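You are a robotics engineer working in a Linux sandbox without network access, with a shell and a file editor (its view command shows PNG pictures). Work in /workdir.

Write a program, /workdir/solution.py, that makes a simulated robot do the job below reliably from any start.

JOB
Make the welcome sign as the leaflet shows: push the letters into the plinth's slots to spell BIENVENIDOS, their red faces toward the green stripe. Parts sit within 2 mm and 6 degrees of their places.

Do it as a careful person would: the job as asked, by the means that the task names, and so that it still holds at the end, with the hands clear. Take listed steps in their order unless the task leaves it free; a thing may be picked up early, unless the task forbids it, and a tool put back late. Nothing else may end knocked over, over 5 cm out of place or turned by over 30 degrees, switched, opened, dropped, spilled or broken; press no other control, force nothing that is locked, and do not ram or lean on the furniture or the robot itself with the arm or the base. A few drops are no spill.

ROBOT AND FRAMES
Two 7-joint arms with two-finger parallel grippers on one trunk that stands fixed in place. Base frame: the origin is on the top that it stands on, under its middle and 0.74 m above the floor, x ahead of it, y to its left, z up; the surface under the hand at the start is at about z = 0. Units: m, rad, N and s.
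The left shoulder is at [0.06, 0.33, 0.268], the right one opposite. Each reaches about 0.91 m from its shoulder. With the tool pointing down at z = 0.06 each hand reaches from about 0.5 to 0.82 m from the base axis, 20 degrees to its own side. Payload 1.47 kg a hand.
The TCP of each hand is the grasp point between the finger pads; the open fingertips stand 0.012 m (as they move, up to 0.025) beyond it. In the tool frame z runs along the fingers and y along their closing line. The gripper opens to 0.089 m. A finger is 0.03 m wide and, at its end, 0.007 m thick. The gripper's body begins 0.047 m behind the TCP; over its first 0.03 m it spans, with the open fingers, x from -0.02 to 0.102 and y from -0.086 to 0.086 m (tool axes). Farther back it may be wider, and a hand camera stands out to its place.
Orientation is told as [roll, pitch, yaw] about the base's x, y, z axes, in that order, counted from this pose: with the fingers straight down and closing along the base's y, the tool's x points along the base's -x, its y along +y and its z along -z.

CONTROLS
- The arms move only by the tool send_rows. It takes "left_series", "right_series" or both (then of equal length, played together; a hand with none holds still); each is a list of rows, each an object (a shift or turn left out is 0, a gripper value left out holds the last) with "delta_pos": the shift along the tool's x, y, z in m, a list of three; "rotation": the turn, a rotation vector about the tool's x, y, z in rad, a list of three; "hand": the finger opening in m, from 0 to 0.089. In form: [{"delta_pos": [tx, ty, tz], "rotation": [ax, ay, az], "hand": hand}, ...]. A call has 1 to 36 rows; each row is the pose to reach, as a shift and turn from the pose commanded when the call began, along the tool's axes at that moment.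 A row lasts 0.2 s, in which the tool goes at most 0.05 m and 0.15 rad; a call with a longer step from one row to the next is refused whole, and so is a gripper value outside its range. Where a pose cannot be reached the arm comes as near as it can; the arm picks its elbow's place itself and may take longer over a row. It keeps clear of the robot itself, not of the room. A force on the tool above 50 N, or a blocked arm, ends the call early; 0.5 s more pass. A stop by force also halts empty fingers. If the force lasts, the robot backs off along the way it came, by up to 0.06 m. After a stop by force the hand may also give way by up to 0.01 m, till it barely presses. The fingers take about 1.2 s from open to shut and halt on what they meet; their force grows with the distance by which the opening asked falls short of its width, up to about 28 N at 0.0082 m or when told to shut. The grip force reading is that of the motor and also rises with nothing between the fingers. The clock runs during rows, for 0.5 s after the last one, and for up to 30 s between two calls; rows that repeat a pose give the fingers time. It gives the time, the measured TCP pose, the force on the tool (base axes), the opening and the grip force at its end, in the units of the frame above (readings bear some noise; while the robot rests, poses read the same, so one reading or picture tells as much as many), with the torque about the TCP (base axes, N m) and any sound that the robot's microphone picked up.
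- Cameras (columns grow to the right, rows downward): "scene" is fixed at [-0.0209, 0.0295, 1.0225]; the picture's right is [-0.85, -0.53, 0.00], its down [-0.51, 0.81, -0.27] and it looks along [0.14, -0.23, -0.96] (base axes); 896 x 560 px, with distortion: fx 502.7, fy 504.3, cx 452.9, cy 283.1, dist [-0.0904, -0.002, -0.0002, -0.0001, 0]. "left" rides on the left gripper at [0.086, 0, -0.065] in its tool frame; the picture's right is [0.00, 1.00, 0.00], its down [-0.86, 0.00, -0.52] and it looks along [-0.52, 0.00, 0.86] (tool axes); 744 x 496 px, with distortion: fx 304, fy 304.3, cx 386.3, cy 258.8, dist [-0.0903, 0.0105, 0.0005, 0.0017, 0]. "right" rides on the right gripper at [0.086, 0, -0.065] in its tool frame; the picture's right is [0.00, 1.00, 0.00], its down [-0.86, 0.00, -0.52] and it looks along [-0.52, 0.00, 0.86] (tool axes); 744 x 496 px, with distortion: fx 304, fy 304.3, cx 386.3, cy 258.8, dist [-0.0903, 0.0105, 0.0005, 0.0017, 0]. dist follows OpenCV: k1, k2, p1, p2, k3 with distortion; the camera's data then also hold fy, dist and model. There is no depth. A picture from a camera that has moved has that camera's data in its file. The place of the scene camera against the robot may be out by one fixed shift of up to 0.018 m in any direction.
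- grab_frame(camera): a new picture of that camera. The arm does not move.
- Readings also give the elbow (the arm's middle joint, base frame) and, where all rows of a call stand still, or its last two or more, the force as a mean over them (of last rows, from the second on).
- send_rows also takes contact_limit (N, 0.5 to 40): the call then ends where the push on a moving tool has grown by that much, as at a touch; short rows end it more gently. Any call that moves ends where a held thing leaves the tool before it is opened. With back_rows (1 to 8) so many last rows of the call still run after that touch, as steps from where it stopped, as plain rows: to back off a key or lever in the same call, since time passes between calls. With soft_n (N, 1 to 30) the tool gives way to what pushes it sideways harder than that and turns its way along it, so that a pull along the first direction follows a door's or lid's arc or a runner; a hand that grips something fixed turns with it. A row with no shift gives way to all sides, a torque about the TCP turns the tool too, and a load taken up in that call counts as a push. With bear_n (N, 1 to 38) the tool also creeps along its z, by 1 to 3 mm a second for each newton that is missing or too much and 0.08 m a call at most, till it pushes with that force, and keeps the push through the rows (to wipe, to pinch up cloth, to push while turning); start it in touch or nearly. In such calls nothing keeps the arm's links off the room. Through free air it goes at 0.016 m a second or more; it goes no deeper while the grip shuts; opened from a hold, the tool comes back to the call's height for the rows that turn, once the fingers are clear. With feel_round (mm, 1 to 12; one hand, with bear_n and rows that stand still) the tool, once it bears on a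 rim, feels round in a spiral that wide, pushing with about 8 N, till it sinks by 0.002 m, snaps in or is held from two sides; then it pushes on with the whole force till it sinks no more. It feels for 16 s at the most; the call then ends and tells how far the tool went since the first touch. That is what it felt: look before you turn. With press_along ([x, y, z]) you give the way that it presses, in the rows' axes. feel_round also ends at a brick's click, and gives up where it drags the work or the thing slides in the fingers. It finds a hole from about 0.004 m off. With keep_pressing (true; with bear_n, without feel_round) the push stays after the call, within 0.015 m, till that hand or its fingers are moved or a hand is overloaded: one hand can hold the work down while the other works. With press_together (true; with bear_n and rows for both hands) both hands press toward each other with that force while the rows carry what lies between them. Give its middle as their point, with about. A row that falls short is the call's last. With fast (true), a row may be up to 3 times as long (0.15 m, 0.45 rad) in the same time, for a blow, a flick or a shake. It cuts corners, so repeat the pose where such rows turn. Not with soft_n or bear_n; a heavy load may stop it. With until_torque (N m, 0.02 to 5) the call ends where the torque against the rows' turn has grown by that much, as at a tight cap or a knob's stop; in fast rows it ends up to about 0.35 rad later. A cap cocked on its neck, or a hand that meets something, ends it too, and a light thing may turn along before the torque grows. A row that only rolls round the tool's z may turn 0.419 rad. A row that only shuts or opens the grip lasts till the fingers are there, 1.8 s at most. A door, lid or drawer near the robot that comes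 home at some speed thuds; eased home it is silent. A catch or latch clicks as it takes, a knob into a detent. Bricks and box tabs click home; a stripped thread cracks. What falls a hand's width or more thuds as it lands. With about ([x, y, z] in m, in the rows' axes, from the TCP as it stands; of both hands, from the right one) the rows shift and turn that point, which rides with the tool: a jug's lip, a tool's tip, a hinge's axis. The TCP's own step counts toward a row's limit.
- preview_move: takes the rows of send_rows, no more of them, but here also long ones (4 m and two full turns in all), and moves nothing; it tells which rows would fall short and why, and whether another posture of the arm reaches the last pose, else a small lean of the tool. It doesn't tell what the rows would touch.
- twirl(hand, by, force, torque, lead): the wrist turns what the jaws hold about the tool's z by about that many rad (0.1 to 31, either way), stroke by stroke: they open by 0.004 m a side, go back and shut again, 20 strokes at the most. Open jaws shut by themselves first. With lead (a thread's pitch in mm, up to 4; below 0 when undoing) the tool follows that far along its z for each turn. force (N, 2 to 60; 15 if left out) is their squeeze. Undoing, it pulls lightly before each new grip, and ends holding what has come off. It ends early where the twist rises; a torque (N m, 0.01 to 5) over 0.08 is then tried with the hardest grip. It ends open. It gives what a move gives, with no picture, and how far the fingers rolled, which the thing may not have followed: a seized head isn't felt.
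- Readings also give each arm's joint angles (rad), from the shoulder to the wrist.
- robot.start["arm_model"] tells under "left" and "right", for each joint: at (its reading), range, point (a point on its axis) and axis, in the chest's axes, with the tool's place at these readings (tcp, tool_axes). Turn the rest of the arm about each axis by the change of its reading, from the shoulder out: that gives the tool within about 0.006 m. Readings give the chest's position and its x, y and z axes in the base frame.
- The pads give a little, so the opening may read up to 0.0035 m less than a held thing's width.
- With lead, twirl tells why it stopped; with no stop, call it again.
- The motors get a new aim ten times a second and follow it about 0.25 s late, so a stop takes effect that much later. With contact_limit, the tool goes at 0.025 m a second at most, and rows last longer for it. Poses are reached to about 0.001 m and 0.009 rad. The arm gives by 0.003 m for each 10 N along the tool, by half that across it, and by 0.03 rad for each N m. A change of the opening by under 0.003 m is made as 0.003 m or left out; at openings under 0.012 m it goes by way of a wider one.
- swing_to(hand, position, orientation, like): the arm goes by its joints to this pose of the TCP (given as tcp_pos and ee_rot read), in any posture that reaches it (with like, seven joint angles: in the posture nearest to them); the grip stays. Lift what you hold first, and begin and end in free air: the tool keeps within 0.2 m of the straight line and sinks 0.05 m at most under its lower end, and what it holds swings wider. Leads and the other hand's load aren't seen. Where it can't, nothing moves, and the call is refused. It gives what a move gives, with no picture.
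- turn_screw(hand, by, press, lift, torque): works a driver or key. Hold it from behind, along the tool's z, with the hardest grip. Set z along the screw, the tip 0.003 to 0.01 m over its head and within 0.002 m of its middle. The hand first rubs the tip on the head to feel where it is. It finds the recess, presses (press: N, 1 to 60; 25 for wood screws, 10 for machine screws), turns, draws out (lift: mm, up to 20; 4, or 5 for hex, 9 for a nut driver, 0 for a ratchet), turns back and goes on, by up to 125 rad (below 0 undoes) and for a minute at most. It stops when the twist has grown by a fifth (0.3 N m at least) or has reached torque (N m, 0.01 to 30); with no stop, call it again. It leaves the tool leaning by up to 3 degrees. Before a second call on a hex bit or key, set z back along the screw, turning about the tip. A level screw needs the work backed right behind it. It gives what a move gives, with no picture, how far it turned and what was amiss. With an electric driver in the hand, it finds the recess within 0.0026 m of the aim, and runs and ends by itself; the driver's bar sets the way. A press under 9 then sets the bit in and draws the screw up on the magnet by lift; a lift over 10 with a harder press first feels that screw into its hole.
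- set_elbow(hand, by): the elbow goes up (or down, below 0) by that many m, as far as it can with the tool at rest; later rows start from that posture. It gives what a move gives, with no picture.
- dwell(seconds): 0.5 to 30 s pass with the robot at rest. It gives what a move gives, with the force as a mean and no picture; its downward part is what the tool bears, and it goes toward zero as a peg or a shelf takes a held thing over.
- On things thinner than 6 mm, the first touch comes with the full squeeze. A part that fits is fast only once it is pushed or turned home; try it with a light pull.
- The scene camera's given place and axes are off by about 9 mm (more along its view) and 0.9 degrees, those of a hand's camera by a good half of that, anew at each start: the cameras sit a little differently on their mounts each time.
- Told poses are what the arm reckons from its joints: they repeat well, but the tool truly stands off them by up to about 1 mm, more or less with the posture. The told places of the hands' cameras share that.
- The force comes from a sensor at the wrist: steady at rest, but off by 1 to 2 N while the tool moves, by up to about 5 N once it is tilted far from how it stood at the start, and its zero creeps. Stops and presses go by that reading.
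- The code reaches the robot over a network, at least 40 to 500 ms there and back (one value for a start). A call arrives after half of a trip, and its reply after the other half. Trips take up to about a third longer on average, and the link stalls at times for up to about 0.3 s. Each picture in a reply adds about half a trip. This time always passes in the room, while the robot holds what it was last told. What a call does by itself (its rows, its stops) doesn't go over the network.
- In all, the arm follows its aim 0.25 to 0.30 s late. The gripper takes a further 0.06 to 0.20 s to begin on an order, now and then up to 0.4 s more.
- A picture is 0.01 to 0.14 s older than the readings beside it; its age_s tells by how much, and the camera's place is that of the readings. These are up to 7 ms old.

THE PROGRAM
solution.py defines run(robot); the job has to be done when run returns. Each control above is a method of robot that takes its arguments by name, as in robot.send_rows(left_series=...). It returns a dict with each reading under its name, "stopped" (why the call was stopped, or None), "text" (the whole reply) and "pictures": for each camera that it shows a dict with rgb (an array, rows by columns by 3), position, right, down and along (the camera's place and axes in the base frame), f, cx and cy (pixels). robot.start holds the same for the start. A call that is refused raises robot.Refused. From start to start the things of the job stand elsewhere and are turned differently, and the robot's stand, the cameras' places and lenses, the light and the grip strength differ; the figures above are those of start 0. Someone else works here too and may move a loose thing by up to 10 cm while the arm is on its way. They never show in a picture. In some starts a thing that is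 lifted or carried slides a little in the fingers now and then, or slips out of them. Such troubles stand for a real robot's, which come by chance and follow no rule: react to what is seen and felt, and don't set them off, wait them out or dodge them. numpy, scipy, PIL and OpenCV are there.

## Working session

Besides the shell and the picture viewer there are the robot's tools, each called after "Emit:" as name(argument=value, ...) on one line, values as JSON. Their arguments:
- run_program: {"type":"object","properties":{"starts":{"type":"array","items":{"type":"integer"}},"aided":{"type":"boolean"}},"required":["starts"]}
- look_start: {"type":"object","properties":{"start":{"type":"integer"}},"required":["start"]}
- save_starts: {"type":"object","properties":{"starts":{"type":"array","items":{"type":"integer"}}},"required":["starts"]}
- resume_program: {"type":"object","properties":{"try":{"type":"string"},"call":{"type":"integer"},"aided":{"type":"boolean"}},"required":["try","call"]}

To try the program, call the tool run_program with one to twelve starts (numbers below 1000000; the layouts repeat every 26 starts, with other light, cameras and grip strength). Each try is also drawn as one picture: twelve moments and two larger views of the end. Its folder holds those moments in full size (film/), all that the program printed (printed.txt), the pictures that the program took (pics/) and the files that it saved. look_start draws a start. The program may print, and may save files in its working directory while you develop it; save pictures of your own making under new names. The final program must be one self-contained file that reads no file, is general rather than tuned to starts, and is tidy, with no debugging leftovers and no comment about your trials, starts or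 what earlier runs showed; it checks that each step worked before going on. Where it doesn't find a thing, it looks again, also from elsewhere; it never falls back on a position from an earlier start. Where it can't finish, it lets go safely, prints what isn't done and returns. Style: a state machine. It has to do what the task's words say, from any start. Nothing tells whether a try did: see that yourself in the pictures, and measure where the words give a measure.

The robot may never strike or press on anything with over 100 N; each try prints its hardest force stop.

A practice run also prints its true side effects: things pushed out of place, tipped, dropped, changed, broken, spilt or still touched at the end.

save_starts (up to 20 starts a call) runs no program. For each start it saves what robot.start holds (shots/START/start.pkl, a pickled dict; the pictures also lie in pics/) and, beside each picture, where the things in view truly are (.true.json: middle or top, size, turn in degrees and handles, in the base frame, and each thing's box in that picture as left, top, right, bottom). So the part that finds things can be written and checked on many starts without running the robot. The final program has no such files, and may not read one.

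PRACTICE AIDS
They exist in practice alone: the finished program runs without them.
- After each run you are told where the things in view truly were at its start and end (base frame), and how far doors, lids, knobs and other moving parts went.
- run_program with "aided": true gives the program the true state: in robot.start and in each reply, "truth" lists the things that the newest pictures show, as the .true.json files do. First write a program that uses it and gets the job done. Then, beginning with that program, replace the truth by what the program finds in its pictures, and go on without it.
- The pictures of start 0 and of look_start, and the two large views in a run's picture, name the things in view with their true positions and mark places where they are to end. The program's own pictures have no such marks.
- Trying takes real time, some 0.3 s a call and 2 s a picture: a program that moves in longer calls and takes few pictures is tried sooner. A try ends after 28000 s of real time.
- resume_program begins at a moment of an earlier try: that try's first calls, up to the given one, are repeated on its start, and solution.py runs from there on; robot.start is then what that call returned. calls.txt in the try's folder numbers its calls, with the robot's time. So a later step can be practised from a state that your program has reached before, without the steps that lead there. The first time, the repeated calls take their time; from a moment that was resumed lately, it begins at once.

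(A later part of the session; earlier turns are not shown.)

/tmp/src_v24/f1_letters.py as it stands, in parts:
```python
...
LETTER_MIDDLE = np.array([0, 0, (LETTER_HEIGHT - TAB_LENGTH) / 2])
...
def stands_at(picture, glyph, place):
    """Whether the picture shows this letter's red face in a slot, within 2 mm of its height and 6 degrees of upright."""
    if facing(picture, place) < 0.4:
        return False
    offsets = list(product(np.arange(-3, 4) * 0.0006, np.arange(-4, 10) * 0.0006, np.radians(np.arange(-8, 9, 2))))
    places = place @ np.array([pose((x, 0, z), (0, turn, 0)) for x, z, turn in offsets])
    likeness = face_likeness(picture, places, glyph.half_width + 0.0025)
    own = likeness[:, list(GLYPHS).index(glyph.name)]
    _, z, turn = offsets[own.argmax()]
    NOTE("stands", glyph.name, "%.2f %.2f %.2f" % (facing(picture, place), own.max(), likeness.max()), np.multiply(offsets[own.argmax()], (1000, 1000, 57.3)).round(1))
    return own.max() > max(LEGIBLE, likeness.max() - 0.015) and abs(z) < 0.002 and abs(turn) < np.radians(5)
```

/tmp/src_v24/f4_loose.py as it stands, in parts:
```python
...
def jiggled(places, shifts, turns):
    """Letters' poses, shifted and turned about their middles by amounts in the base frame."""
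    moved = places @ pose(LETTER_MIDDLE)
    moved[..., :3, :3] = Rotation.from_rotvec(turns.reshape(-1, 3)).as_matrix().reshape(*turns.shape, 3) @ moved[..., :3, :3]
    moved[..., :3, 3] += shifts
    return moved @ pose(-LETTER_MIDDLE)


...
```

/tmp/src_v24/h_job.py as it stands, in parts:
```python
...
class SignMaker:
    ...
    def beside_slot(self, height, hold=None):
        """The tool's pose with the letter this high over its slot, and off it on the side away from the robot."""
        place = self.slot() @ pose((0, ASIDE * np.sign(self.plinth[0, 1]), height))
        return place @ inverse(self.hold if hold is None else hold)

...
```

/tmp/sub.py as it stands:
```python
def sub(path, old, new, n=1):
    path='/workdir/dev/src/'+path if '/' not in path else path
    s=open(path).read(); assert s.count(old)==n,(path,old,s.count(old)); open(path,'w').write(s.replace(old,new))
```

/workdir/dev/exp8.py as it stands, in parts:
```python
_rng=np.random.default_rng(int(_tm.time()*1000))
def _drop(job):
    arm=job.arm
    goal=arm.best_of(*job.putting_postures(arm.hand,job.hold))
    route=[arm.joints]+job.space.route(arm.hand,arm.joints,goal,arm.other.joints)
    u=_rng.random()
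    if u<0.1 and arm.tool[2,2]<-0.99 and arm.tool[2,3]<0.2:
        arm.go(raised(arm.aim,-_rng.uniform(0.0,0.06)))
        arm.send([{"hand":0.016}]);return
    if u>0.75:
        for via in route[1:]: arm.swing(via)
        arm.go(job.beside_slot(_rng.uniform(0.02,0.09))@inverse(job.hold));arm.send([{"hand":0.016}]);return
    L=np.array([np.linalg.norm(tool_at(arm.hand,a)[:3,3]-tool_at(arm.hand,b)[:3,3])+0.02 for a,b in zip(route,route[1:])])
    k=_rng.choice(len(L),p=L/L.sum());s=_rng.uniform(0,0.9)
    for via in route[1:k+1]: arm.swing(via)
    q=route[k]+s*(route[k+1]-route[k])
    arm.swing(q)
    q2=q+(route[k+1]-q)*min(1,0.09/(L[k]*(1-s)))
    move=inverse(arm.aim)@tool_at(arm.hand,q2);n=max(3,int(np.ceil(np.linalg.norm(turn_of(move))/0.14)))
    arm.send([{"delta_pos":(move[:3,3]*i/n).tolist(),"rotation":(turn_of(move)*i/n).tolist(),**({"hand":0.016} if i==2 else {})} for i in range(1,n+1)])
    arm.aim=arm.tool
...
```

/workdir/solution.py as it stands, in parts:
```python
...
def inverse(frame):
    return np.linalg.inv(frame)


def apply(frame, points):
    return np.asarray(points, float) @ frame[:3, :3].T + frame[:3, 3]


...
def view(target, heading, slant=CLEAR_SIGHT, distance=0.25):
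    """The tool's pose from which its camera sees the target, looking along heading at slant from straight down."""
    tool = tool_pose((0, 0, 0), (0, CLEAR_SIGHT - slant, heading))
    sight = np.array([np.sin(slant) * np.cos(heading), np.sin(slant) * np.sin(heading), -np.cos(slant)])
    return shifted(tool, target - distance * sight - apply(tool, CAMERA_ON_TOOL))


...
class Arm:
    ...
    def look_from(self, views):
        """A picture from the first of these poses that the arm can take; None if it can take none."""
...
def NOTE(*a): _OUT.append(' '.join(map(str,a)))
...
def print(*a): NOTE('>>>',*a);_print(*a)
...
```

```bash
cd /workdir; cat dev/src/f5_grasps.py dev/src/g_arm.py
```

```text
# ---------------------------------------------------------------------------------------------
# Gripping a loose letter, handing it over and laying it down
# ---------------------------------------------------------------------------------------------

WIDEST = 0.089
STAND_OFF = 0.12                # how far a hand stands back from a hand-over
LEAST_ROOM = 0.0037
MOST_LEAN = np.radians(48)

# The letter's pose in the tool's frame, the finger opening before and in the grip, the way in, and how good it is.
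Grasp = namedtuple("Grasp", "hold opening width way worth")


def hull_points(boxes):
    """Points on the faces of some boxes."""
    points = []
    for frame, half, _ in boxes:
        grid = lattice(*(np.linspace(-1, 1, int(size / 0.005) + 2) for size in half))
        points.append(apply(frame, grid[abs(grid).max(axis=-1) == 1] * half))
    return np.vstack(points)


def frame_with(origin, y, z):
    result = pose(origin)
    result[:3, :3] = np.column_stack((np.cross(y, z), y, z))
    return result


def pinches(glyph):
    """Where a letter can be pinched: the axis, the middle and the width, in its own frame."""
    shoulders = glyph.loops[0][glyph.loops[0][:, 1] > 0.04, 0]
    return ([(0, 0.003 * UP, 2 * glyph.half_width), (0, 0.052 * UP, np.ptp(shoulders)),
             (2, LETTER_MIDDLE, LETTER_HEIGHT + TAB_LENGTH)]
            + [(1, height * UP, THICKNESS) for height in (0.008, 0.03, 0.053)])


def pinching_tools(place, axis, middle, width):
    """Poses of the tool that pinch a letter there from above, each with how firm its bite is."""
    closing, middle, tip = place[:3, axis], apply(place, middle), fingertip(width)
    down = unit(closing * closing[2] - UP)
    shifts, depths = (-0.011, -0.006, 0, 0.006, 0.011), (0.002, 0.0035, 0.007, 0.014)
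    for sense, lean, shift, depth in product((1, -1), np.radians(np.arange(-45, 46, 15)), shifts, depths):
        tool = frame_with(middle, sense * closing, down) @ pose(turn=(0, lean, 0)) @ pose((shift, 0, -tip))
        tool = shifted(tool, down * (depth + shift * np.sin(lean) - FINGER_WIDTH / 2 * abs(np.sin(lean))))
        x, _, z = apply(inverse(tool), middle)
        bite = min(FINGER_WIDTH / 2 - abs(x), tip - z)
        if bite > 0.0005:
            yield tool, 0.8 * min(bite, 0.006) - 0.1 * abs(x)


def clear_grasps(glyph, place, boxes):
    """The grasps of a loose letter with which the gripper misses the bench and the boxes."""
    usual = place @ inverse(usual_hold(glyph))
    groups = [(width, pinching_tools(place, axis, middle, width)) for axis, middle, width in pinches(glyph)]
    groups.append((THICKNESS, [(usual @ pose((-ahead, 0, 0)), 0.008 - ahead / 4) for ahead in (0, 0.004)]))
    boxes = [near for near in boxes if box_distance(apply(place, LETTER_MIDDLE), [near]) < 0.2]
    for width, tools in groups:
        openings = [min(width + 2 * play, WIDEST) for play in (0.006, 0.003)]
        shut, *opened = (hull_points(gripper_boxes(np.eye(4), gap)) for gap in [width] + openings)

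        def room(tool, points):
            points = apply(raised(tool, 0.003), points)
            return points[:, 2].min() if points[:, 2].min() < LEAST_ROOM else box_distance(points, boxes).min()

        for tool, firmness in tools:
            hold, lean = inverse(tool) @ place, np.arccos(np.clip(-tool[2, 2], -1, 1))
            too_deep = apply(hold, glyph.corners)[:, 2].min() < -0.028
            if lean > MOST_LEAN or too_deep or room(tool, shut) < LEAST_ROOM:
                continue
            for opening, points in zip(openings, opened):
                spare = room(tool, points)
                if spare > LEAST_ROOM:
                    worth = firmness + (opening - width) / 4 + min(spare, 0.008) / 2 - 0.004 * lean
                    yield Grasp(hold, opening, width, unit(tool[:3, 1] * tool[2, 1] - UP), worth)
                    break


def pressing_tools(glyph, place):
    """Poses of the shut hand with the lowest edge of its fingertips on a loose letter, the upright ones first."""
    surface = surface_of(glyph, 0.003)
    points = apply(place, surface.points[unit(surface.areas) @ place[2, :3] > 0.6])
    spots = [points[np.linalg.norm(points - anchor, axis=1).argmin()]
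             for anchor in apply(raised(place, 0.02), np.outer((0.025, 0, 0.055), UP))]
    for lean, spot, yaw in product(np.radians((0, 20, -20, 40, -40)), spots, np.radians(np.arange(0, 360, 30))):
        yield tool_pose(spot, (0, lean, yaw)) @ pose((np.sign(lean) * FINGER_WIDTH / 2, 0, -fingertip(0)))


def passes(points, shift, boxes, room):
    """Whether some points keep this much room from the boxes all along a shift."""
    shares = np.linspace(1, 0, int(np.linalg.norm(shift) / 0.012) + 2)
    return all(box_distance(points + share * shift, boxes).min() > room for share in shares)


def dragging_shifts(glyph, place, boxes):
    """Level shifts on which a loose letter meets nothing; first those that end in the open, away from the robot."""
    corners = apply(raised(place, 0.004), surface_of(glyph, 0.005).points)
    walls = [wall for wall in boxes if wall.frame[2, 3] + wall.half[2] > corners[:, 2].min()]
    posts = np.array([SHOULDER, apply(MIRROR, SHOULDER), MAST[0, :3]])[:, :2]
    headings, options = np.radians(np.arange(0, 360, 15)), []
    for heading, length in product(headings, (0.02, 0.04, 0.07, 0.11, 0.16)):
        shift = length * np.array([np.cos(heading), np.sin(heading), 0])
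        if (corners + shift)[:, 0].min() > 0.03 and passes(corners, shift, walls, -0.004):
            room = np.minimum(box_distance(corners + shift, walls), 0.03)
            reach = np.linalg.norm(posts - (corners.mean(axis=0) + shift)[:2], axis=1).min()
            options.append((room.min() + room.mean() + min(reach, 0.18) - 0.15 * length, shift))
    return [shift for _, shift in sorted(options, key=lambda option: -option[0])]


def is_usual(hold, glyph):
    """Whether a letter that is held so can go into the plinth."""
    off = usual_hold(glyph) @ inverse(hold)
    return abs(off[0, 3]) < 0.0055 and abs(off[2, 3]) < 0.016 and np.linalg.norm(turn_of(off)) < MOST_TILT


def can_hand_over(hold, glyph):
    """Whether the hand's camera sees a face of a letter that is held so, and the other hand can take it as usual."""
    eye = apply(inverse(hold), CAMERA_ON_TOOL) - LETTER_MIDDLE
    if abs(hold[1, 0]) < 0.95 or abs(unit(eye)[1]) < 0.4 or apply(inverse(hold), 0.024 * UP)[2] > 0.02:
        return False
    giver = gripper_boxes(inverse(hold), 2 * glyph.half_width)
    taker = hull_points(gripper_boxes(inverse(usual_hold(glyph)), OPENING))
    return box_distance(taker, giver).min() > 0.004 and box_distance(taker, giver[-3:]).min() > 0.025


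def meeting_places(giver, hold):
    """Poses of a held letter between the arms, at which each hand leans toward it from its own side."""
    giving, taking = hold[2, :3], -UP
    own = frame_with((0, 0, 0), unit(giving - taking), unit(giving + taking))
    toward = frame_with((0, 0, 0), (0, 1 if giver == "right" else -1, 0), -UP)
    for height, pitch, yaw, x in product((0.22, 0.27), (0, -0.35), (0, 0.4, -0.4), (0.25, 0.21, 0.29)):
        yield pose((x, 0, height), (0, pitch, yaw)) @ toward @ inverse(own)


def free_spots(boxes):
    """Spots on the bench with room for a letter: first those that are roomy and between the arms."""
    spots = lattice(np.arange(0.1, 0.42, 0.01), np.arange(-0.68, 0.3, 0.01), [0]).reshape(-1, 3)
    room = np.minimum(box_distance(spots, boxes), 0.06)
    worth = np.where(room > 0.03, room - 0.1 * np.linalg.norm(spots - (0.27, 0, 0), axis=1), -1)
    while worth.max() > -1:
        spot = spots[worth.argmax()]
        worth[np.linalg.norm(spots - spot, axis=1) < 0.04] = -1
        yield spot


def laying_tools(glyph, hold, width, boxes):
    """Poses of the tool that set a held letter on a free part of the bench.

    One that is held from its top is stood on its tab, any other is leant so that it comes to lie flat.
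    """
    pointing = hold[2, :3]
    rests = [-UP] if pointing[2] < -0.7 else [(0, side, 0) for side in (1, -1) if side * pointing[1] > -0.3]
    ways = []
    for rest in rests:
        turn = unit(np.cross(pointing, rest)) * min(np.arccos(min(pointing @ rest, 1)), np.pi / 6)
        down = apply(pose(turn=turn), pointing)
        tool = inverse(frame_with((0, 0, 0), unit(np.cross(down, (1, 0.1, 0.1))), -down)) @ inverse(hold)
        letter = apply(tool @ hold, glyph.corners)
        points = np.vstack((letter, hull_points(gripper_boxes(tool, min(width + 0.016, WIDEST)))))
        centring = pose(-np.append(letter.mean(axis=0)[:2], points[:, 2].min()))
        ways.append((centring @ tool, apply(centring, points)))
    for spot, yaw, (tool, points) in product(free_spots(boxes), np.radians(np.arange(0, 360, 45)), ways):
        placing = pose(spot, yaw * UP)
        if box_distance(apply(placing, points), boxes).min() > 0.012:
            yield placing @ tool


# ---------------------------------------------------------------------------------------------
# Moving the arms
# ---------------------------------------------------------------------------------------------

ROW_SHIFT, ROW_TURN, MOST_ROWS = 0.03, 0.12, 36
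PARKED = np.array([-2.3, -0.1, 0, 2.0, 0, 1.25, 0.8])       # swung back, out of the other arm's way
CAMERA_ON_TOOL = np.array([0.086, 0, -0.065])
CLEAR_SIGHT = np.radians(15)    # the hand's camera sees past the fingers at this angle to them


class Setback(Exception):
    """A step did not work."""


def view(target, heading, slant=CLEAR_SIGHT, distance=0.25):
    """The tool's pose from which its camera sees the target, looking along heading at slant from straight down."""
    tool = tool_pose((0, 0, 0), (0, CLEAR_SIGHT - slant, heading))
    sight = np.array([np.sin(slant) * np.cos(heading), np.sin(slant) * np.sin(heading), -np.cos(slant)])
    return shifted(tool, target - distance * sight - apply(tool, CAMERA_ON_TOOL))


class Cell:
    """The robot with its newest readings, its two arms and the space they share."""

    def __init__(self, robot):
        self.robot = robot
        self.readings = dict(robot.start)
        self.space = Space()
        self.arms = {hand: Arm(self, hand) for hand in HANDS}

    def call(self, control, **arguments):
        try:
            reply = getattr(self.robot, control)(**arguments)
        except self.robot.Refused as refusal:
            raise Setback(f"{control} was refused: {refusal}") from None
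        self.readings.update(reply)
        return reply


class Arm:
    def __init__(self, cell, hand):
        self.cell = cell
        self.hand = hand
        self.mount = None           # the camera's pose in the tool's frame
        self.aim = self.tool        # the pose last commanded
        self.perch = self.tool      # where the last swing ended, in free air

    def reading(self, name):
        return np.array(self.cell.readings[f"{self.hand}_{name}"], float)

    @property
    def tool(self):
        return tool_pose(self.reading("tcp_pos"), self.reading("ee_rot"))

    @property
    def joints(self):
        return self.reading("joint angles")

    @property
    def gap(self):
        return float(self.reading("finger_gap"))

    @property
    def other(self):
        return self.cell.arms[other_hand(self.hand)]

    def look(self):
        """A picture, taken when the arm has come to rest."""
        self.cell.call("dwell", seconds=0.5)
        data = self.cell.call("grab_frame", camera=self.hand)["pictures"][self.hand]
        if self.mount is None:
            self.mount = inverse(self.tool) @ told_camera(data)
        return Picture(data, self.tool, self.mount)

    def send(self, rows, **options):
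        return self.cell.call("send_rows", **{f"{self.hand}_series": rows}, **options)

    def reach(self, target, step=ROW_SHIFT, **options):
        """Moves the tool straight toward a pose.  Returns whether it got there."""
        move = inverse(self.aim) @ target
        shift, turn = move[:3, 3], turn_of(move)
        count = int(np.clip(np.ceil(max(np.linalg.norm(shift) / step, np.linalg.norm(turn) / ROW_TURN)), 1, MOST_ROWS))
        reply = self.send([{"delta_pos": (shift * k / count).tolist(), "rotation": (turn * k / count).tolist()}
                           for k in range(1, count + 1)], **options)
        distance, angle = apart(self.tool, target)
        arrived = not reply["stopped"] and distance < 0.004 and angle < 0.04
        self.aim = target if arrived else self.tool
        return arrived

    def go(self, target, step=ROW_SHIFT, **options):
        """Moves the tool straight to a pose."""
        if not self.reach(target, step, **options):
            raise Setback(f"the {self.hand} hand was stopped short")

    def rise(self, height):
        """Lifts the tool to about this height: straight up, or else back to where it came down from."""
        self.reach(raised(self.aim, max(height - self.aim[2, 3], 0)))
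        if self.tool[2, 3] < height - 0.02 and not self.reach(self.perch, contact_limit=8):
            raise Setback(f"the {self.hand} hand does not come up")
        self.aim = self.tool

    def bear(self, force, **options):
        self.send([{}] * 6, bear_n=force, **options)
        self.aim = self.tool

    def grip(self, opening):
        self.send([{"hand": opening}])

    def swing(self, joints, splits=2):
        """Swings to a posture; in halves, and at last by rows, where the controller finds no way."""
        target = tool_at(self.hand, joints)
        angles = Rotation.from_matrix(target[:3, :3] @ TOOL_DOWN).as_euler("xyz")
        try:
            reply = self.cell.call("swing_to", hand=self.hand, position=target[:3, 3].tolist(),
                                   orientation=angles.tolist(), like=joints.tolist())
        except Setback:
            if splits:
                self.swing((self.joints + joints) / 2, splits - 1)
                self.swing(joints, splits - 1)
            else:
                self.go(target)
            return
        if reply["stopped"] or apart(self.tool, target)[0] > 0.005:
            self.aim = self.tool
            raise Setback(f"the {self.hand} arm was stopped on its way")
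        self.aim = self.perch = target

    def travel(self, joints):
        """Swings to a posture by a clear way, which is planned afresh where the controller has left it."""
        if abs(joints - self.joints).max() < 0.01:
            return
        for _ in range(4):
            route = self.cell.space.route(self.hand, self.joints, joints, self.other.joints)
            while route:
                via = route.pop(0)
                self.swing(via)
                if not route:
                    return
                if abs(via - self.joints).max() > 0.25:
                    break
        raise Setback(f"the {self.hand} arm has no clear way")

    def park(self):
        if abs(self.joints - PARKED).max() > 0.3:
            self.travel(PARKED)

    def merit(self, candidates, clearances):
        """How good some postures are: far from everything and near to the present one."""
        return self.cell.space.merit(clearances) - detour(candidates, self.joints) - (clearances <= 0)

    def best_of(self, candidates, clearances):
        """The best of some postures; None if none is clear."""
        return candidates[self.merit(candidates, clearances).argmax()] if (clearances > 0).any() else None

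    def posture_for(self, tool, other):
        candidates = postures(self.hand, tool)
        candidates = candidates[abs(candidates[:, 2]) < 1.7]
        return self.best_of(candidates, self.cell.space.clearance(self.hand, candidates, other) - 0.004)

    def look_from(self, views):
        """A picture from the first of these poses that the arm can take; None if it can take none."""
        for tool in views:
            joints = self.posture_for(tool, self.other.joints)
            if joints is not None:
                self.travel(joints)
                return self.look()
        return None
```

```bash
cd /workdir; sed -n 1,350p dev/src/h_job.py
```

```text
# ---------------------------------------------------------------------------------------------
# The job
# ---------------------------------------------------------------------------------------------

ASIDE = 0.022                   # the plinth's top is plain this far from the slots
HOME_WITHIN = 0.0012
NEARLY_HOME = 0.004             # so deep in its slot, a letter stands by itself
SLOT_TRIES = np.array([(0, 0), (0, 0), (1.3, 0), (-1.3, 0), (0, 0.9), (0, -0.9), (2.6, 0), (-2.6, 0)]) / 1000
MOST_SETBACKS = 40
MOST_FUMBLES = 3                # with one grip; then the letter is put down and taken afresh

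# Where the hands look for the plinth and the racks: the hand and the middle of its view along the bench.
LOOKOUTS = (("left", 0.15), ("right", -0.5), ("right", -0.2), ("left", -0.1), ("left", 0.3), ("right", -0.65))
SEARCH_SPOTS = lattice((0.12, 0.32), np.arange(-0.6, 0.4, 0.22), [0]).reshape(-1, 3)


class State(Enum):
    WITHDRAW = auto()
    FIND_PLINTH = auto()
    CALIBRATE = auto()
    TAKE_STOCK = auto()
    CHOOSE = auto()
    PICK = auto()
    CARRY = auto()
    APPROACH = auto()
    GAUGE = auto()
    INSERT = auto()
    RELEASE = auto()
    PRESS = auto()
    RECOVER = auto()
    FIND_LEAFLET = auto()
    SEARCH = auto()
    GATHER = auto()
    DRAG = auto()
    HAND_OVER = auto()
    LAY_DOWN = auto()
    INSPECT = auto()
    GIVE_UP = auto()
    FINISH = auto()
    DONE = auto()


AFTER_SETBACK = {State.GIVE_UP: State.FINISH, State.FINISH: State.DONE}


def lookout_views(y):
    return [view((x, y, 0), 0, np.radians(25), distance) for x in (0.17, 0.22, 0.27) for distance in (0.33, 0.29)]


class SignMaker:
    """The state machine.  Each state is a method of the same name that returns the next state."""

    def __init__(self, robot):
        self.cell = Cell(robot)
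        self.space = self.cell.space
        self.arm = self.cell.arms["left"]       # the arm at work
        self.plinth = None
        self.calibrated = set()
        self.racks = []
        self.stock = []                         # the letters that stand in the racks
        self.empty = list(range(len(WORD)))     # the slots still to be filled, in their order
        self.vouched = set()                    # the slots whose letters were found home from close by
        self.letter = None                      # the letter that is being fetched or held
        self.hold = None                        # its pose in the tool's frame while it is held
        self.loose = False                      # whether it has come to lie somewhere on the bench
        self.posture = None                     # the posture in which it is to be picked
        self.setbacks = 0
        self.fumbles = 0                        # the setbacks since a letter was last gripped or put home

    def run(self):
        state = State.WITHDRAW
        while state is not State.DONE:
            if self.setbacks > MOST_SETBACKS and state not in (State.GIVE_UP, State.FINISH):
                state = State.GIVE_UP
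            self.space.variety = 0.003 * min(self.fumbles, 3)
            try:
                NOTE("==", state.name)
                state = getattr(self, state.name.lower())()
            except (Setback, ValueError, IndexError, cv2.error) as setback:
                self.note_setback(f"{state.name}: {setback}")
                state = AFTER_SETBACK.get(state, State.RECOVER)

    # ----- Helpers -----

    def note_setback(self, what):
        print(what)
        self.setbacks += 1
        self.fumbles += 1

    def engage(self, hand):
        """Gives the bench to one arm."""
        self.arm = self.cell.arms[hand]
        self.arm.other.park()
        return self.arm

    def slot(self):
        """The pose of the next letter when it is home."""
        return seat(self.plinth, SLOT_X[self.empty[0]])

    def beside_slot(self, height, hold=None):
        """The tool's pose with the letter this high over its slot, and off it on the side away from the robot."""
        place = self.slot() @ pose((0, ASIDE * np.sign(self.plinth[0, 1]), height))
        return place @ inverse(self.hold if hold is None else hold)

    def putting_postures(self, hand, hold):
        aside, home = self.beside_slot(TAB_LENGTH, hold), self.slot() @ inverse(hold)
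        return self.space.working_postures(hand, (hovering(aside), aside, home, hovering(home)), PARKED)

    def holds_letter(self):
        return self.arm.gap > THICKNESS - 0.004

    def placed(self):
        """The letters that are home, by their slots."""
        return {slot: Letter(GLYPHS[name], seat(self.plinth, SLOT_X[slot]))
                for slot, name in enumerate(WORD) if slot not in self.empty}

    def boxes(self, leaflet=True):
        """What is known to stand on the bench."""
        letters = [letter_box(*letter) for letter in self.stock + list(self.placed().values())]
        return fixture_boxes(self.plinth, self.racks) + letters + [easel_box(self.space.easel)] * leaflet

    def take(self, hold, place):
        """Notes that the working hand has gripped the letter at this place, about as intended."""
        self.hold = slipped(hold, slide_between(hold, inverse(self.arm.tool) @ place))
        self.loose, self.fumbles = False, 0

    def let_go(self):
        """Notes that the letter is no longer held and has to be looked for under the hand."""
        self.letter = self.letter._replace(place=self.arm.tool @ self.hold)
        self.hold, self.loose = None, True

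    def note_home(self):
        """Notes that the letter stands in its slot, and returns the slot's number."""
        self.loose, self.fumbles = False, 0
        return self.empty.pop(0)

    def part_hands(self):
        """Takes the idle hand away from a hand-over."""
        idle = self.arm.other
        if apart(idle.tool, self.arm.tool)[0] < STAND_OFF:
            idle.grip(max(idle.gap + 0.016, OPENING))
            idle.go(backed(idle.aim, STAND_OFF))
            idle.grip(OPENING)
        idle.park()

    def note_plinth(self, plinth):
        self.plinth = plinth
        corners = apply(plinth, [(*corner, 0) for corner in rectangle(0, 0, PLINTH_LENGTH, PLINTH_WIDTH)])
        self.space.far_side = max(self.space.far_side, corners[:, 0].max())

    # ----- Survey -----

    def withdraw(self):
        """Half shuts the hands, and brings one that is over the leaflet up and back toward its shoulder."""
        for arm in self.cell.arms.values():
            arm.grip(OPENING)
            too_far = arm.tool[0, 3] - 0.3
            if too_far > 0:
                arm.go(raised(arm.aim, max(0.36 - arm.aim[2, 3], 0)))
                homeward = (link_frames(arm.hand, arm.joints)[0, 0, :3, 3] - arm.aim[:3, 3]) * (1, 1, 0)
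                arm.go(shifted(arm.aim, homeward * too_far / -homeward[0] - 0.03 * UP))
        return State.FIND_PLINTH

    def find_plinth(self):
        """Looks along the bench for the plinth; with a letter in a hand, by that hand's camera alone."""
        for hand, y in LOOKOUTS:
            arm = self.engage(hand) if self.hold is None else self.arm
            picture = arm.look_from(lookout_views(y))
            found = picture and guess_plinth([picture], self.empty)
            if found is not None:
                self.note_plinth(found)
                return State.CALIBRATE if self.hold is None else State.CARRY
        raise Setback("the plinth is not to be seen")

    def calibrate(self):
        """Finds how each hand's camera truly sits, by looking at the plinth from several sides."""
        for hand in ("right", "left"):
            if hand in self.calibrated:
                continue
            arm, pictures = self.engage(hand), []
            nearer = np.sign(self.plinth[1, 0]) * (0.09 if hand == "left" else 0.02)
            spots = apply(self.plinth, [(nearer + x, 0, 0) for x in np.linspace(-0.06, 0.06, 4)])
            for heading in np.radians((0, 90, 180, -90)):
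                spots = spots[::-1]
                picture = len(pictures) < 3 and arm.look_from(view(spot, heading) for spot in spots)
                if picture:
                    pictures.append(picture)
            result = len(pictures) > 1 and calibrate(pictures, arm.gap, self.empty)
            if not result:
                raise Setback(f"the {hand} camera's pictures of the plinth do not agree")
            arm.mount, self.plinth = result
            NOTE("mount", arm.mount[:3, 3], turn_of(arm.mount), self.plinth[:2, 3])
            self.calibrated.add(hand)
        return State.TAKE_STOCK

    def take_stock(self):
        """Finds the racks and reads their letters: from the robot's side, and if some are missing from the far side."""
        wanted = [WORD[slot] for slot in self.empty]
        for far_side in (False, True):
            readings = []
            for hand, y in LOOKOUTS:
                picture = self.engage(hand).look_from(lookout_views(y))
                for rack in guess_racks(picture) if picture else ():
                    if all(apart(rack, reading.place)[0] > 0.06 for reading in readings):
                        readings += self.read_rack(rack, picture, far_side)
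                self.stock = spell(readings, wanted)
                if len(self.stock) == len(wanted):
                    return State.CHOOSE
        self.note_setback("Not all letters are to be seen in the racks.")
        return State.CHOOSE

    def read_rack(self, rack, first_picture, far_side):
        """The readings of a rack's slots from closer by; none if it is no rack with letters."""
        if rack[0, 1] < 0:
            rack = rack @ HALF_TURN
        heading = np.arctan2(rack[1, 1], rack[0, 1])
        middle = rack[:3, 3] + LETTER_HEIGHT / 2 * UP
        pictures = [first_picture]
        for turn, slant, back in ((0, 35, 0), (0, 45, 0.03)) + ((np.pi, 35, 0),) * far_side:
            pictures.append(self.arm.look_from(
                view(middle - back * rack[:3, 1], heading + turn + aside, np.radians(slant - less), distance)
                for less in (0, 7, 14) for aside in (0, -0.3, 0.3) for distance in (0.23, 0.26)))
        pictures = [picture for picture in pictures if picture]
        rack = fit_rack(pictures, rack, 0.01) if len(pictures) > 1 else None
        if rack is None:
            return []
        readings = [read_slot(pictures, seat(rack, x, y)) for x, y in RACK_SLOTS]
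        NOTE("rack", rack[:2, 3], *["%s %.2f %.2f" % (list(GLYPHS)[r.likeness.argmax()], r.likeness.max(), np.diff(np.sort(r.likeness))[-1]) for r in readings])
        if max(reading.likeness.max() for reading in readings) < LEGIBLE:
            return []
        self.racks = [known for known in self.racks if apart(known, rack)[0] > 0.1] + [rack]
        return readings

    # ----- One letter -----

    def choose(self):
        """Settles on the next letter, the arm and the posture that suit both its rack and its slot."""
        if not self.empty:
            return State.INSPECT
        glyph = GLYPHS[WORD[self.empty[0]]]
        letters = [letter for letter in self.stock if letter.glyph is glyph]
        if not letters:
            self.letter, self.loose = Letter(glyph, self.slot()), True
            return State.FIND_LEAFLET
        hold, options = usual_hold(glyph), []
        for letter in letters:
            grasp = letter.place @ inverse(hold)
            for arm in self.cell.arms.values():
                picks, pick_room = self.space.working_postures(arm.hand, (hovering(grasp), grasp), PARKED)
                puts, put_room = self.putting_postures(arm.hand, hold)
                if len(picks) and len(puts):
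                    onward = (self.space.merit(put_room) - detour(picks[:, None], puts)).max(axis=1)
                    merit = self.space.merit(pick_room) + onward - detour(picks, arm.joints) / 2
                    options.append((merit.max(), letter, arm.hand, picks[merit.argmax()]))
        if not options:
            self.stock = [letter for letter in self.stock if letter is not letters[0]]
            self.letter, self.loose = letters[0], True
            raise Setback(f"no arm can bring the {glyph.name} to its slot in one go")
        _, self.letter, hand, self.posture = max(options, key=lambda option: option[0])
        NOTE("choose", self.letter.glyph.name, hand, [(o[2], round(float(o[0]), 3)) for o in options])
        self.engage(hand)
        return State.PICK

    def pick(self):
        arm, (glyph, place) = self.arm, self.letter
        arm.travel(self.posture)
        rack = min(self.racks, key=lambda known: apart(known, place)[0])
        seen = fit_rack([arm.look()], rack, 0.0015)
        if seen is not None:
            place = seen @ inverse(rack) @ place
        elif not self.fumbles:
            raise Setback("the rack is not where it was")
        hold = usual_hold(glyph)
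        grasp = place @ inverse(hold)
        arm.go(raised(grasp, 0.04))
        arm.go(grasp, 0.01, contact_limit=8)
        arm.grip(0.0)
        if not self.holds_letter():
            raise Setback(f"the {glyph.name} is not in the fingers")
        self.stock = [letter for letter in self.stock if letter is not self.letter]
        self.take(hold, place)
        arm.go(raised(grasp, 0.02), 0.005)
        arm.go(hovering(grasp))
        return State.CARRY

    def carry(self):
        arm = self.arm
        joints = arm.best_of(*self.putting_postures(arm.hand, self.hold))
        if joints is None:
            raise Setback(f"the {arm.hand} arm does not reach the slot")
        arm.travel(joints)
        return State.APPROACH

    def plinth_picture(self):
        """A picture from where the hand is, by which the plinth's pose is made exact; None if it is not there."""
        picture = self.arm.look()
        seen = fit_plinth(picture, self.plinth, self.empty)
        if seen is None:
            self.note_setback("The plinth is not where it was.")
            self.arm.rise(HOVER_HEIGHT)
            return None
        self.plinth = seen
        return picture

    def approach(self):
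        """Looks from over the plinth where it is and how far the letter has sagged, and goes down beside the slot."""
        self.arm.go(self.beside_slot(0.09), contact_limit=8)
        picture = self.plinth_picture()
        if picture is None:
            return State.FIND_PLINTH
        sag = slide_between(self.hold, estimate_hold(picture, self.hold, self.letter.glyph))[1]
        NOTE("spread", np.round(outline_spread(picture, self.hold, self.letter.glyph) * 125, 1), "sag", round(sag * 1000, 1))
        if not self.arm.reach(self.beside_slot(TAB_LENGTH + 0.005 + max(sag, 0)), contact_limit=4):
            self.arm.go(raised(self.arm.aim, 0.005))
        return State.GAUGE

    def gauge(self):
        """Rests the tab on the plinth beside the slot, to feel and see how the letter sits in the fingers."""
        arm, glyph = self.arm, self.letter.glyph
        if arm.reach(self.beside_slot(TAB_LENGTH - 0.008), 0.001, contact_limit=3) or not self.holds_letter():
            raise Setback("the tab did not touch the plinth")
        picture = self.plinth_picture()
        if picture is None:
            return State.FIND_PLINTH
        NOTE("spread", np.round(outline_spread(picture, self.hold, glyph) * 125, 1))
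        self.hold = estimate_hold(picture, self.hold, glyph, resting=True)
        NOTE("hold", slide_between(usual_hold(glyph), self.hold) * (1000, 1000, 57))
        if abs(slide_between(usual_hold(glyph), self.hold)[2]) > MOST_TILT:
            raise Setback(f"the {glyph.name} has turned in the fingers")
        arm.go(self.beside_slot(TAB_LENGTH + 0.008))
        return State.INSERT

    def shortfall(self):
        """How far the held letter is above home."""
        return (self.arm.tool @ self.hold)[2, 3] - self.slot()[2, 3]

    def insert(self):
        """Lowers the tab into the slot, trying a little to each side if need be, and pushes the letter home."""
        arm = self.arm
        for offset in SLOT_TRIES:
            home = self.slot() @ pose((*offset, 0)) @ inverse(self.hold)
            arm.go(raised(home, TAB_LENGTH + 0.008), contact_limit=4)
            arm.reach(raised(home, -0.002), 0.002, contact_limit=5)
            NOTE("short", round(self.shortfall() * 1000, 1), apply(inverse(self.slot()) @ arm.tool @ self.hold, (0, 0, -0.012))[:2] * 1000)
            if self.shortfall() < TAB_LENGTH - 0.001:
                arm.bear(10, soft_n=2)
            if self.shortfall() < TAB_LENGTH - 0.003:
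                break
            arm.rise(arm.tool[2, 3] + 0.009)
        for force in (15, 20):
```

```bash
cd /workdir; sed -n 351,700p dev/src/h_job.py
```

```text
            if HOME_WITHIN < self.shortfall() < TAB_LENGTH - 0.003:
                arm.bear(force, soft_n=2)
        NOTE("seated", round(self.shortfall() * 1000, 1), apply(inverse(self.slot()) @ arm.tool @ self.hold, (0, 0, -0.006))[:2] * 1000)
        if not -2 * HOME_WITHIN < self.shortfall() < NEARLY_HOME or not self.holds_letter():
            raise Setback(f"the {self.letter.glyph.name} does not go home")
        return State.RELEASE

    def release(self):
        is_home = self.shortfall() < HOME_WITHIN
        self.arm.grip(OPENING)
        self.let_go()
        if is_home:
            self.note_home()
        self.arm.rise(HOVER_HEIGHT)
        return State.CHOOSE if is_home else State.PRESS

    def press(self):
        """Presses on the top of a letter that may not be quite home, and feels how high it stands."""
        arm, glyph = self.arm, self.letter.glyph
        home = raised(self.slot() @ inverse(usual_hold(glyph)), LETTER_HEIGHT - GRIP_HEIGHT + fingertip(0))
        arm.grip(0.0)
        arm.go(raised(home, 0.012), contact_limit=8)
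        arm.reach(raised(home, -0.003), 0.001, contact_limit=4)
        arm.bear(12)
        NOTE("pressed", (arm.tool[2, 3] - home[2, 3]) * 1000)
        if abs(arm.tool[2, 3] - home[2, 3]) > HOME_WITHIN:
            raise Setback(f"the {glyph.name} does not stand home")
        self.note_home()
        arm.rise(HOVER_HEIGHT)
        arm.grip(OPENING)
        return State.CHOOSE

    # ----- After a setback -----

    def clear_hands(self):
        """Brings the hands up and apart, wherever a step has left them."""
        arm = self.arm
        if self.hold is not None and not self.holds_letter():
            self.let_go()
        if self.hold is None:
            arm.grip(min(max(arm.gap + 0.006, OPENING), WIDEST))
        self.part_hands()
        arm.rise(HOVER_HEIGHT)

    def recover(self):
        """Goes on from what the working hand holds."""
        self.clear_hands()
        if self.hold is not None:
            hopeful = is_usual(self.hold, self.letter.glyph) and self.fumbles < MOST_FUMBLES
            return State.CARRY if hopeful else State.LAY_DOWN
        self.arm.grip(OPENING)
        if self.loose:
            return State.FIND_LEAFLET
        return State.FIND_PLINTH if self.empty else State.INSPECT

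    def find_leaflet(self):
        """Finds where the leaflet truly stands, so that the hands may search and work beside it."""
        if self.space.leaflet is None:
            ahead = np.array([self.space.far_side + 0.17, self.plinth[1, 3], 0.15])
            evidences = []
            for heading in np.radians((30, 0, -30))[::1 if self.arm.tool[1, 3] < ahead[1] else -1]:
                picture = self.arm.look_from(view(ahead, heading + aside, np.radians(slant), distance) for slant, aside, distance
                                             in product((50, 40, 30), (0, -0.15, 0.15), (0.3, 0.34, 0.26)))
                if picture:
                    evidences.append(Evidence(picture, self.boxes(leaflet=False), OPENING))
            if len(evidences) > 1:
                self.space.leaflet = find_leaflet(evidences, pose((ahead[0] - 0.08, ahead[1], 0), -np.pi / 2 * UP))
        return State.SEARCH

    def look_around(self, spot, count, slant, distance):
        """The evidence of so many pictures of a spot, each from another side."""
        evidences = []
        for hand in (self.arm.hand, self.arm.other.hand):
            arm = self.engage(hand)
            heading = np.arctan2(-arm.tool[1, 0], -arm.tool[0, 0])
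            for turn in np.arange(count) * 2 * np.pi / count:
                picture = arm.look_from(
                    view(spot, heading + turn + aside, slant + lean, distance + more) for more, lean, aside
                    in product((0, 0.05), (0, -0.2, 0.2), (0, -0.4, 0.4, -0.8, 0.8)))
                if picture:
                    evidences.append(Evidence(picture, self.boxes(), OPENING))
            if len(evidences) > 1:
                break
        return evidences

    def is_lost_letter(self, found, evidences):
        """Whether the pictures bear out a find, and do not clearly speak for another letter."""
        rivals = (locate(evidences, glyph, apply(found.place, LETTER_MIDDLE), self.space.rng)
                  for glyph in GLYPHS.values() if glyph is not self.letter.glyph)
        return found.votes > 100 and found.denied < 0.2 and all(rival.votes < 1.1 * found.votes for rival in rivals)

    def search(self):
        """Looks for the loose letter where it was last known to be, then all over the bench."""
        glyph, last = self.letter.glyph, apply(self.letter.place, LETTER_MIDDLE) * (1, 1, 0)
        for spot in [last] + sorted(SEARCH_SPOTS, key=lambda other: np.linalg.norm(other - last)):
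            evidences = self.look_around(spot, 2, CLEAR_SIGHT, 0.29)
            for likely in likely_spots(evidences, spot, 0.25):
                found = locate(evidences, glyph, likely, self.space.rng)
                NOTE("rough", likely, apply(found.place, LETTER_MIDDLE), found[1:])
                if found.votes < 40 or found.denied > 0.3:
                    continue
                middle = apply(found.place, LETTER_MIDDLE)
                closer = self.look_around(middle, 3, np.radians(30), 0.22)
                found = locate(closer + evidences, glyph, middle, self.space.rng)
                NOTE("close", len(closer), apply(found.place, LETTER_MIDDLE), found[1:], np.round(found.place[2, :3], 2))
                if self.is_lost_letter(found, closer + evidences):
                    self.letter = Letter(glyph, levelled(found.place))
                    distance, angle = apart(self.slot(), found.place)
                    if distance > 0.002 or angle > np.radians(6):
                        return State.GATHER
                    self.vouched.add(self.note_home())
                    return State.CHOOSE
        print(f"The {glyph.name} is nowhere to be seen.")
        return State.GIVE_UP

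    def plan_gathering(self, glyph, place):
        """The best grasp of a loose letter, with the arm, its posture and the state that follows; or None."""
        puts = {hand: len(self.putting_postures(hand, usual_hold(glyph))[0]) > 0 for hand in HANDS}
        options = []
        for grasp in clear_grasps(glyph, place, self.boxes()):
            usual, passable = is_usual(grasp.hold, glyph), can_hand_over(grasp.hold, glyph)
            for arm in self.cell.arms.values():
                if usual and puts[arm.hand]:
                    bonus, onward = 0.02, State.CARRY
                elif passable and puts[arm.other.hand]:
                    bonus, onward = 0.01, State.HAND_OVER
                else:
                    bonus, onward = 0, State.LAY_DOWN
                options.append((grasp.worth + bonus + 0.001 * (arm is self.arm), grasp, arm, onward))
        for _, grasp, arm, onward in sorted(options, key=lambda option: -option[0]):
            tool = place @ inverse(grasp.hold)
            near = shifted(tool, -0.03 * grasp.way)
            starts, clearances = self.space.working_postures(arm.hand, (hovering(near), near, tool), PARKED, WHOLE_HAND)
            joints = arm.best_of(starts, clearances - 0.003)
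            if joints is not None:
                return grasp, arm, joints, onward
        return None

    def gather(self):
        """Picks the loose letter up, however it lies."""
        glyph, place = self.letter
        plan = self.plan_gathering(glyph, place)
        if plan is None:
            return State.DRAG
        grasp, arm, joints, onward = plan
        tool = place @ inverse(grasp.hold)
        near = shifted(tool, -0.03 * grasp.way)
        NOTE("gather", arm.hand, onward.name, grasp[1:], apply(inverse(grasp.hold), 0.024 * UP) * 1000, grasp.hold[2, :3])
        self.engage(arm.hand).travel(joints)
        arm.grip(grasp.opening)
        arm.go(near, contact_limit=8)
        arm.reach(tool, 0.004, contact_limit=4)
        if apart(arm.tool, tool)[0] > 0.004:
            raise Setback(f"the fingers do not get round the {glyph.name}")
        arm.grip(0.0)
        if abs(arm.gap - grasp.width) > 0.0045:
            raise Setback(f"the {glyph.name} is not in the fingers")
        self.take(grasp.hold, place)
        arm.go(near, 0.006)
        arm.go(hovering(near))
        return onward

    def possible_drags(self):
        """The ways to drag the loose letter, each as the arm, its posture, the tool's pose and the shift."""
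        boxes, hand = self.boxes(), hull_points(gripper_boxes(np.eye(4), 0))
        presses = [(arm, tool) for tool in pressing_tools(*self.letter) for arm in self.cell.arms.values()
                   if box_distance(apply(tool, hand), boxes).min() > LEAST_ROOM
                   and len(self.space.working_postures(arm.hand, (hovering(tool), tool), PARKED, WHOLE_HAND)[0])]
        for shift in dragging_shifts(*self.letter, boxes):
            for arm, tool in presses:
                if passes(apply(tool, hand), shift, boxes, LEAST_ROOM):
                    way = (hovering(tool), tool, shifted(tool, shift), hovering(shifted(tool, shift)))
                    starts, clearances = self.space.working_postures(arm.hand, way, PARKED, WHOLE_HAND)
                    joints = arm.best_of(starts, clearances - 0.003)
                    if joints is not None:
                        yield arm, joints, tool, shift
                        break

    def plan_dragging(self):
        """A drag after which the loose letter can be gripped, or else the one that promises most; or None."""
        (glyph, place), drags = self.letter, list(islice(self.possible_drags(), 8))
        freeing = (drag for drag in drags if self.plan_gathering(glyph, shifted(place, drag[-1])))
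        return next(freeing, drags[0] if drags else None)

    def drag(self):
        """Draws a letter that cannot be gripped where it lies into the open, under the fingertips."""
        glyph, place = self.letter
        plan = self.plan_dragging()
        if plan is None:
            print(f"No hand can get at the {glyph.name}.")
            return State.GIVE_UP
        self.note_setback(f"The {glyph.name} has to be drawn into the open.")
        arm, joints, tool, shift = plan
        NOTE("drag", arm.hand, tool[:3, 3], tool[:3, 2], shift)
        self.engage(arm.hand).travel(joints)
        arm.grip(0.0)
        arm.go(raised(tool, 0.012), contact_limit=8)
        if arm.reach(raised(tool, -0.006), 0.001, contact_limit=3):
            raise Setback(f"the fingertips did not meet the {glyph.name}")
        arm.reach(raised(arm.aim, -0.0015))
        arm.reach(shifted(arm.aim, shift), 0.005, contact_limit=10)
        self.letter = Letter(glyph, shifted(place, (arm.tool[:3, 3] - tool[:3, 3]) * (1, 1, 0)))
        arm.rise(HOVER_HEIGHT)
        arm.grip(OPENING)
        return State.SEARCH

    def taking_postures(self, place, giver):
        """The idle arm's postures from which it can go in and take a letter from the giver's posture."""
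        hand, tool = self.arm.other.hand, place @ inverse(usual_hold(self.letter.glyph))
        starts, clearances = self.space.working_postures(hand, (backed(tool, STAND_OFF), tool), None)
        return starts, np.minimum(clearances, self.space.clearance(hand, starts, giver)) if len(starts) else clearances

    def plan_meeting(self):
        """The posture in which the working arm holds the letter out to the other one; or None."""
        for place in meeting_places(self.arm.hand, self.hold):
            tool = place @ inverse(self.hold)
            starts, clearances = self.space.working_postures(self.arm.hand, (tool, backed(tool, STAND_OFF)), PARKED, 0)
            joints = self.arm.best_of(starts, clearances - 0.01)
            if joints is not None and (self.taking_postures(place, joints)[1] > 0.012).any():
                return joints
        return None

    def hand_over(self):
        """Holds the letter out by its foot, so that the other hand can take it the usual way."""
        giver, taker, glyph = self.arm, self.arm.other, self.letter.glyph
        joints = self.plan_meeting()
        if joints is None:
            raise Setback("the hands cannot meet")
        giver.travel(joints)
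        evidence = Evidence(giver.look(), self.boxes(), giver.gap)
        expected = np.tile(giver.tool @ self.hold, (12, 1, 1))
        found = settle([evidence], glyph, expected, HELD_STAGES, self.space.rng, giver.tool[:3, 1])
        NOTE("held", found[1:], (inverse(giver.tool @ self.hold) @ found.place)[:3, 3] * 1000, np.degrees(turn_of(inverse(giver.tool @ self.hold) @ found.place)), apply(found.place, LETTER_MIDDLE))
        if found.denied > 0.25 or not can_hand_over(inverse(giver.tool) @ found.place, glyph):
            raise Setback(f"the {glyph.name} sits badly in the fingers")
        self.hold, hold = inverse(giver.tool) @ found.place, usual_hold(glyph)
        joints = taker.best_of(*self.taking_postures(found.place, giver.joints))
        if joints is None:
            raise Setback("the hands cannot meet")
        tool = found.place @ inverse(hold)
        taker.travel(joints)
        taker.go(backed(tool, 0.05))
        taker.go(tool, 0.008, contact_limit=5)
        taker.grip(0.0)
        if abs(taker.gap - THICKNESS) > 0.003:
            raise Setback(f"the {taker.hand} hand did not get the {glyph.name}")
        self.arm = taker
        self.take(hold, found.place)
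        self.part_hands()
        return State.CARRY

    def plan_laying(self):
        """The tool's pose that sets the held letter down, and the posture over it."""
        arm, options = self.arm, []
        for tool in laying_tools(self.letter.glyph, self.hold, arm.gap, self.boxes()):
            way = (hovering(tool), tool, backed(tool, 0.05), hovering(backed(tool, 0.05)))
            starts, clearances = self.space.working_postures(arm.hand, way, PARKED, WHOLE_HAND)
            if (clearances > 0.006).any():
                merit = arm.merit(starts, clearances - 0.006) - 0.0002 * len(options)
                options.append((merit.max(), tool, starts[merit.argmax()]))
                if len(options) > 3:
                    break
        if not options:
            raise Setback("there is no free place on the bench")
        return max(options, key=lambda option: option[0])[1:]

    def set_down(self):
        arm, (tool, joints) = self.arm, self.plan_laying()
        arm.travel(joints)
        arm.go(raised(tool, 0.035))
        arm.reach(raised(tool, -0.008), 0.003, contact_limit=3)
        arm.go(raised(arm.aim, 0.001))
        arm.grip(min(arm.gap + 0.016, WIDEST))
        self.let_go()
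        arm.go(backed(arm.aim, 0.05), 0.01)
        arm.rise(HOVER_HEIGHT)
        arm.grip(OPENING)

    def lay_down(self):
        """Puts down a letter that is held the wrong way, to pick it up afresh."""
        self.note_setback(f"The {self.letter.glyph.name} has to be put down and gripped afresh.")
        self.set_down()
        return State.FIND_LEAFLET

    # ----- The end -----

    def face_picture(self, place):
        """A picture of the red side of a place on the plinth, with the plinth's pose in it; or None."""
        heading = np.arctan2(place[1, 1], place[0, 1])
        views = [view(apply(place, LETTER_MIDDLE), heading + aside, np.radians(slant), distance) for aside, slant, distance
                 in product((0, -0.4, 0.4), (45, 38, 30), (0.23, 0.2, 0.26))]
        for hand in (self.arm.hand, self.arm.other.hand):
            picture = self.engage(hand).look_from(views)
            if picture:
                seen = fit_plinth(picture, self.plinth, self.empty)
                return picture, guess_plinth([picture], self.empty) if seen is None else seen
        return None, None

    def inspect(self):
        """Looks at the red side of the sign.  A letter that does not seem to be home is searched for like a lost one."""
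        doubtful = [slot for slot in range(len(WORD)) if slot not in self.vouched]
        for slot in sorted(doubtful, key=lambda other: abs(SLOT_X[other])):
            if slot not in doubtful:
                continue
            picture, plinth = self.face_picture(self.placed()[slot].place)
            if plinth is not None:
                self.note_plinth(plinth)
                doubtful = [other for other in doubtful if not stands_at(picture, *self.placed()[other])]
            if slot in doubtful:
                self.letter, self.loose = self.placed()[slot], True
                self.empty.append(slot)
                raise Setback(f"the {WORD[slot]} is not seen to be home")
        print("The sign is done.")
        return State.FINISH

    def give_up(self):
        """Tells what is not done, and puts down what the hand holds."""
        missing = ", ".join(f"the {WORD[slot]} in slot {slot + 1}" for slot in self.empty)
        print("Not done:", missing or "the last look at the sign")
        self.clear_hands()
        if self.hold is not None:
            self.set_down()
        return State.FINISH

    def finish(self):
        """Brings both hands clear."""
        if self.hold is not None:
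            self.arm.reach(raised(self.arm.aim, -self.arm.aim[2, 3]), 0.006, contact_limit=3)
            self.arm.grip(min(self.arm.gap + 0.016, WIDEST))
        self.arm.rise(HOVER_HEIGHT)
        for arm in (self.arm, self.arm.other):
            arm.park()
        return State.DONE


def run(robot):
    SignMaker(robot).run()
```

```bash
cd /workdir; cat > dev/final.sh <<'EOF'
#!/bin/bash
# builds the clean solution.py
cd /workdir; cat dev/src/*.py | grep -v '^\s*NOTE(' | sed -e :a -e '/^\n*$/{$d;N;ba' -e '}' > solution.py; python3 -m py_compile solution.py
python3 - <<'PY'
import ast,re
s=open('/workdir/solution.py').read()
for i,l in enumerate(s.split('\n'),1):
    if len(l)>120: print('long',i,len(l),l.strip()[:90])
    if l.rstrip()!=l: print('trail',i)
t=ast.parse(s)
defs=set()
for n in ast.walk(t):
    if isinstance(n,(ast.FunctionDef,ast.ClassDef)): defs.add(n.name)
    if isinstance(n,ast.Name) and isinstance(n.ctx,ast.Store): defs.add(n.id)
    if isinstance(n,ast.Attribute) and isinstance(n.ctx,ast.Store): defs.add(n.attr)
    if isinstance(n,ast.alias): defs.add(n.asname or n.name)
    if isinstance(n,ast.arg): defs.add(n.arg)
uses=set()
for n in ast.walk(t):
    if isinstance(n,ast.Name) and isinstance(n.ctx,ast.Load): uses.add(n.id)
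    if isinstance(n,ast.Attribute) and isinstance(n.ctx,ast.Load): uses.add(n.attr)
print('unused',sorted(d for d in defs-uses if d.upper() not in uses))
import builtins
print('undefined',sorted(n.id for n in ast.walk(t) if isinstance(n,ast.Name) and isinstance(n.ctx,ast.Load) and n.id not in defs and not hasattr(builtins,n.id)))
for f in ast.walk(t):
    if isinstance(f,ast.FunctionDef):
        st={n.id for n in ast.walk(f) if isinstance(n,ast.Name) and isinstance(n.ctx,ast.Store)}|{a.arg for a in f.args.args}
        ld={n.id for n in ast.walk(f) if isinstance(n,ast.Name) and isinstance(n.ctx,ast.Load)}
        if st-ld-{'_','self'}: print('unused local',f.name,st-ld-{'_','self'})
print(len(s.split('\n')),'lines')
PY
EOF
chmod +x dev/final.sh; dev/final.sh
```

```text
long 821 121 """Whether the picture shows this letter's red face in a slot, within 2 mm of its height a
long 1179 125 moved[..., :3, :3] = Rotation.from_rotvec(turns.reshape(-1, 3)).as_matrix().reshape(*turns
long 1998 129 picture = self.arm.look_from(view(ahead, heading + aside, np.radians(slant), distance) for
long 2221 123 views = [view(apply(place, LETTER_MIDDLE), heading + aside, np.radians(slant), distance) f
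long 2231 121 """Looks at the red side of the sign.  A letter that does not seem to be home is searched 
unused ['_', '__init__']
undefined ['refusal', 'setback']
2269 lines
```

```bash
cd /workdir; python3 - <<'EOF'
exec(open('/tmp/sub.py').read())
sub('f1_letters.py','"""Whether the picture shows this letter\'s red face in a slot, within 2 mm of its height and 6 degrees of upright."""','"""Whether the picture shows this letter\'s red face in a slot, at the right height and upright."""')
sub('f4_loose.py','''    moved[..., :3, :3] = Rotation.from_rotvec(turns.reshape(-1, 3)).as_matrix().reshape(*turns.shape, 3) @ moved[..., :3, :3]
''','''    rotations = Rotation.from_rotvec(turns.reshape(-1, 3)).as_matrix().reshape(*turns.shape, 3)
    moved[..., :3, :3] = rotations @ moved[..., :3, :3]
''')
sub('h_job.py','''                picture = self.arm.look_from(view(ahead, heading + aside, np.radians(slant), distance) for slant, aside, distance
                                             in product((50, 40, 30), (0, -0.15, 0.15), (0.3, 0.34, 0.26)))
''','''                picture = self.arm.look_from(
                    view(ahead, heading + aside, np.radians(slant), distance)
                    for slant, aside, distance in product((50, 40, 30), (0, -0.15, 0.15), (0.3, 0.34, 0.26)))
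''')
sub('h_job.py','''        views = [view(apply(place, LETTER_MIDDLE), heading + aside, np.radians(slant), distance) for aside, slant, distance
                 in product((0, -0.4, 0.4), (45, 38, 30), (0.23, 0.2, 0.26))]
''','''        views = [view(apply(place, LETTER_MIDDLE), heading + aside, np.radians(slant), distance)
                 for aside, slant, distance in product((0, -0.4, 0.4), (45, 38, 30), (0.23, 0.2, 0.26))]
''')
sub('h_job.py','"""Looks at the red side of the sign.  A letter that does not seem to be home is searched for like a lost one."""','"""Looks at the red side of the sign.  A letter that is not seen to be home is treated as a lost one."""')
sub('/workdir/dev/exp8.py','job.beside_slot(_rng.uniform(0.02,0.09))@inverse(job.hold)','job.beside_slot(_rng.uniform(0.02,0.09))')
EOF
dev/final.sh; cp solution.py dev/final_v25.py
```

```text
unused ['_', '__init__']
undefined ['refusal', 'setback']
2271 lines
```

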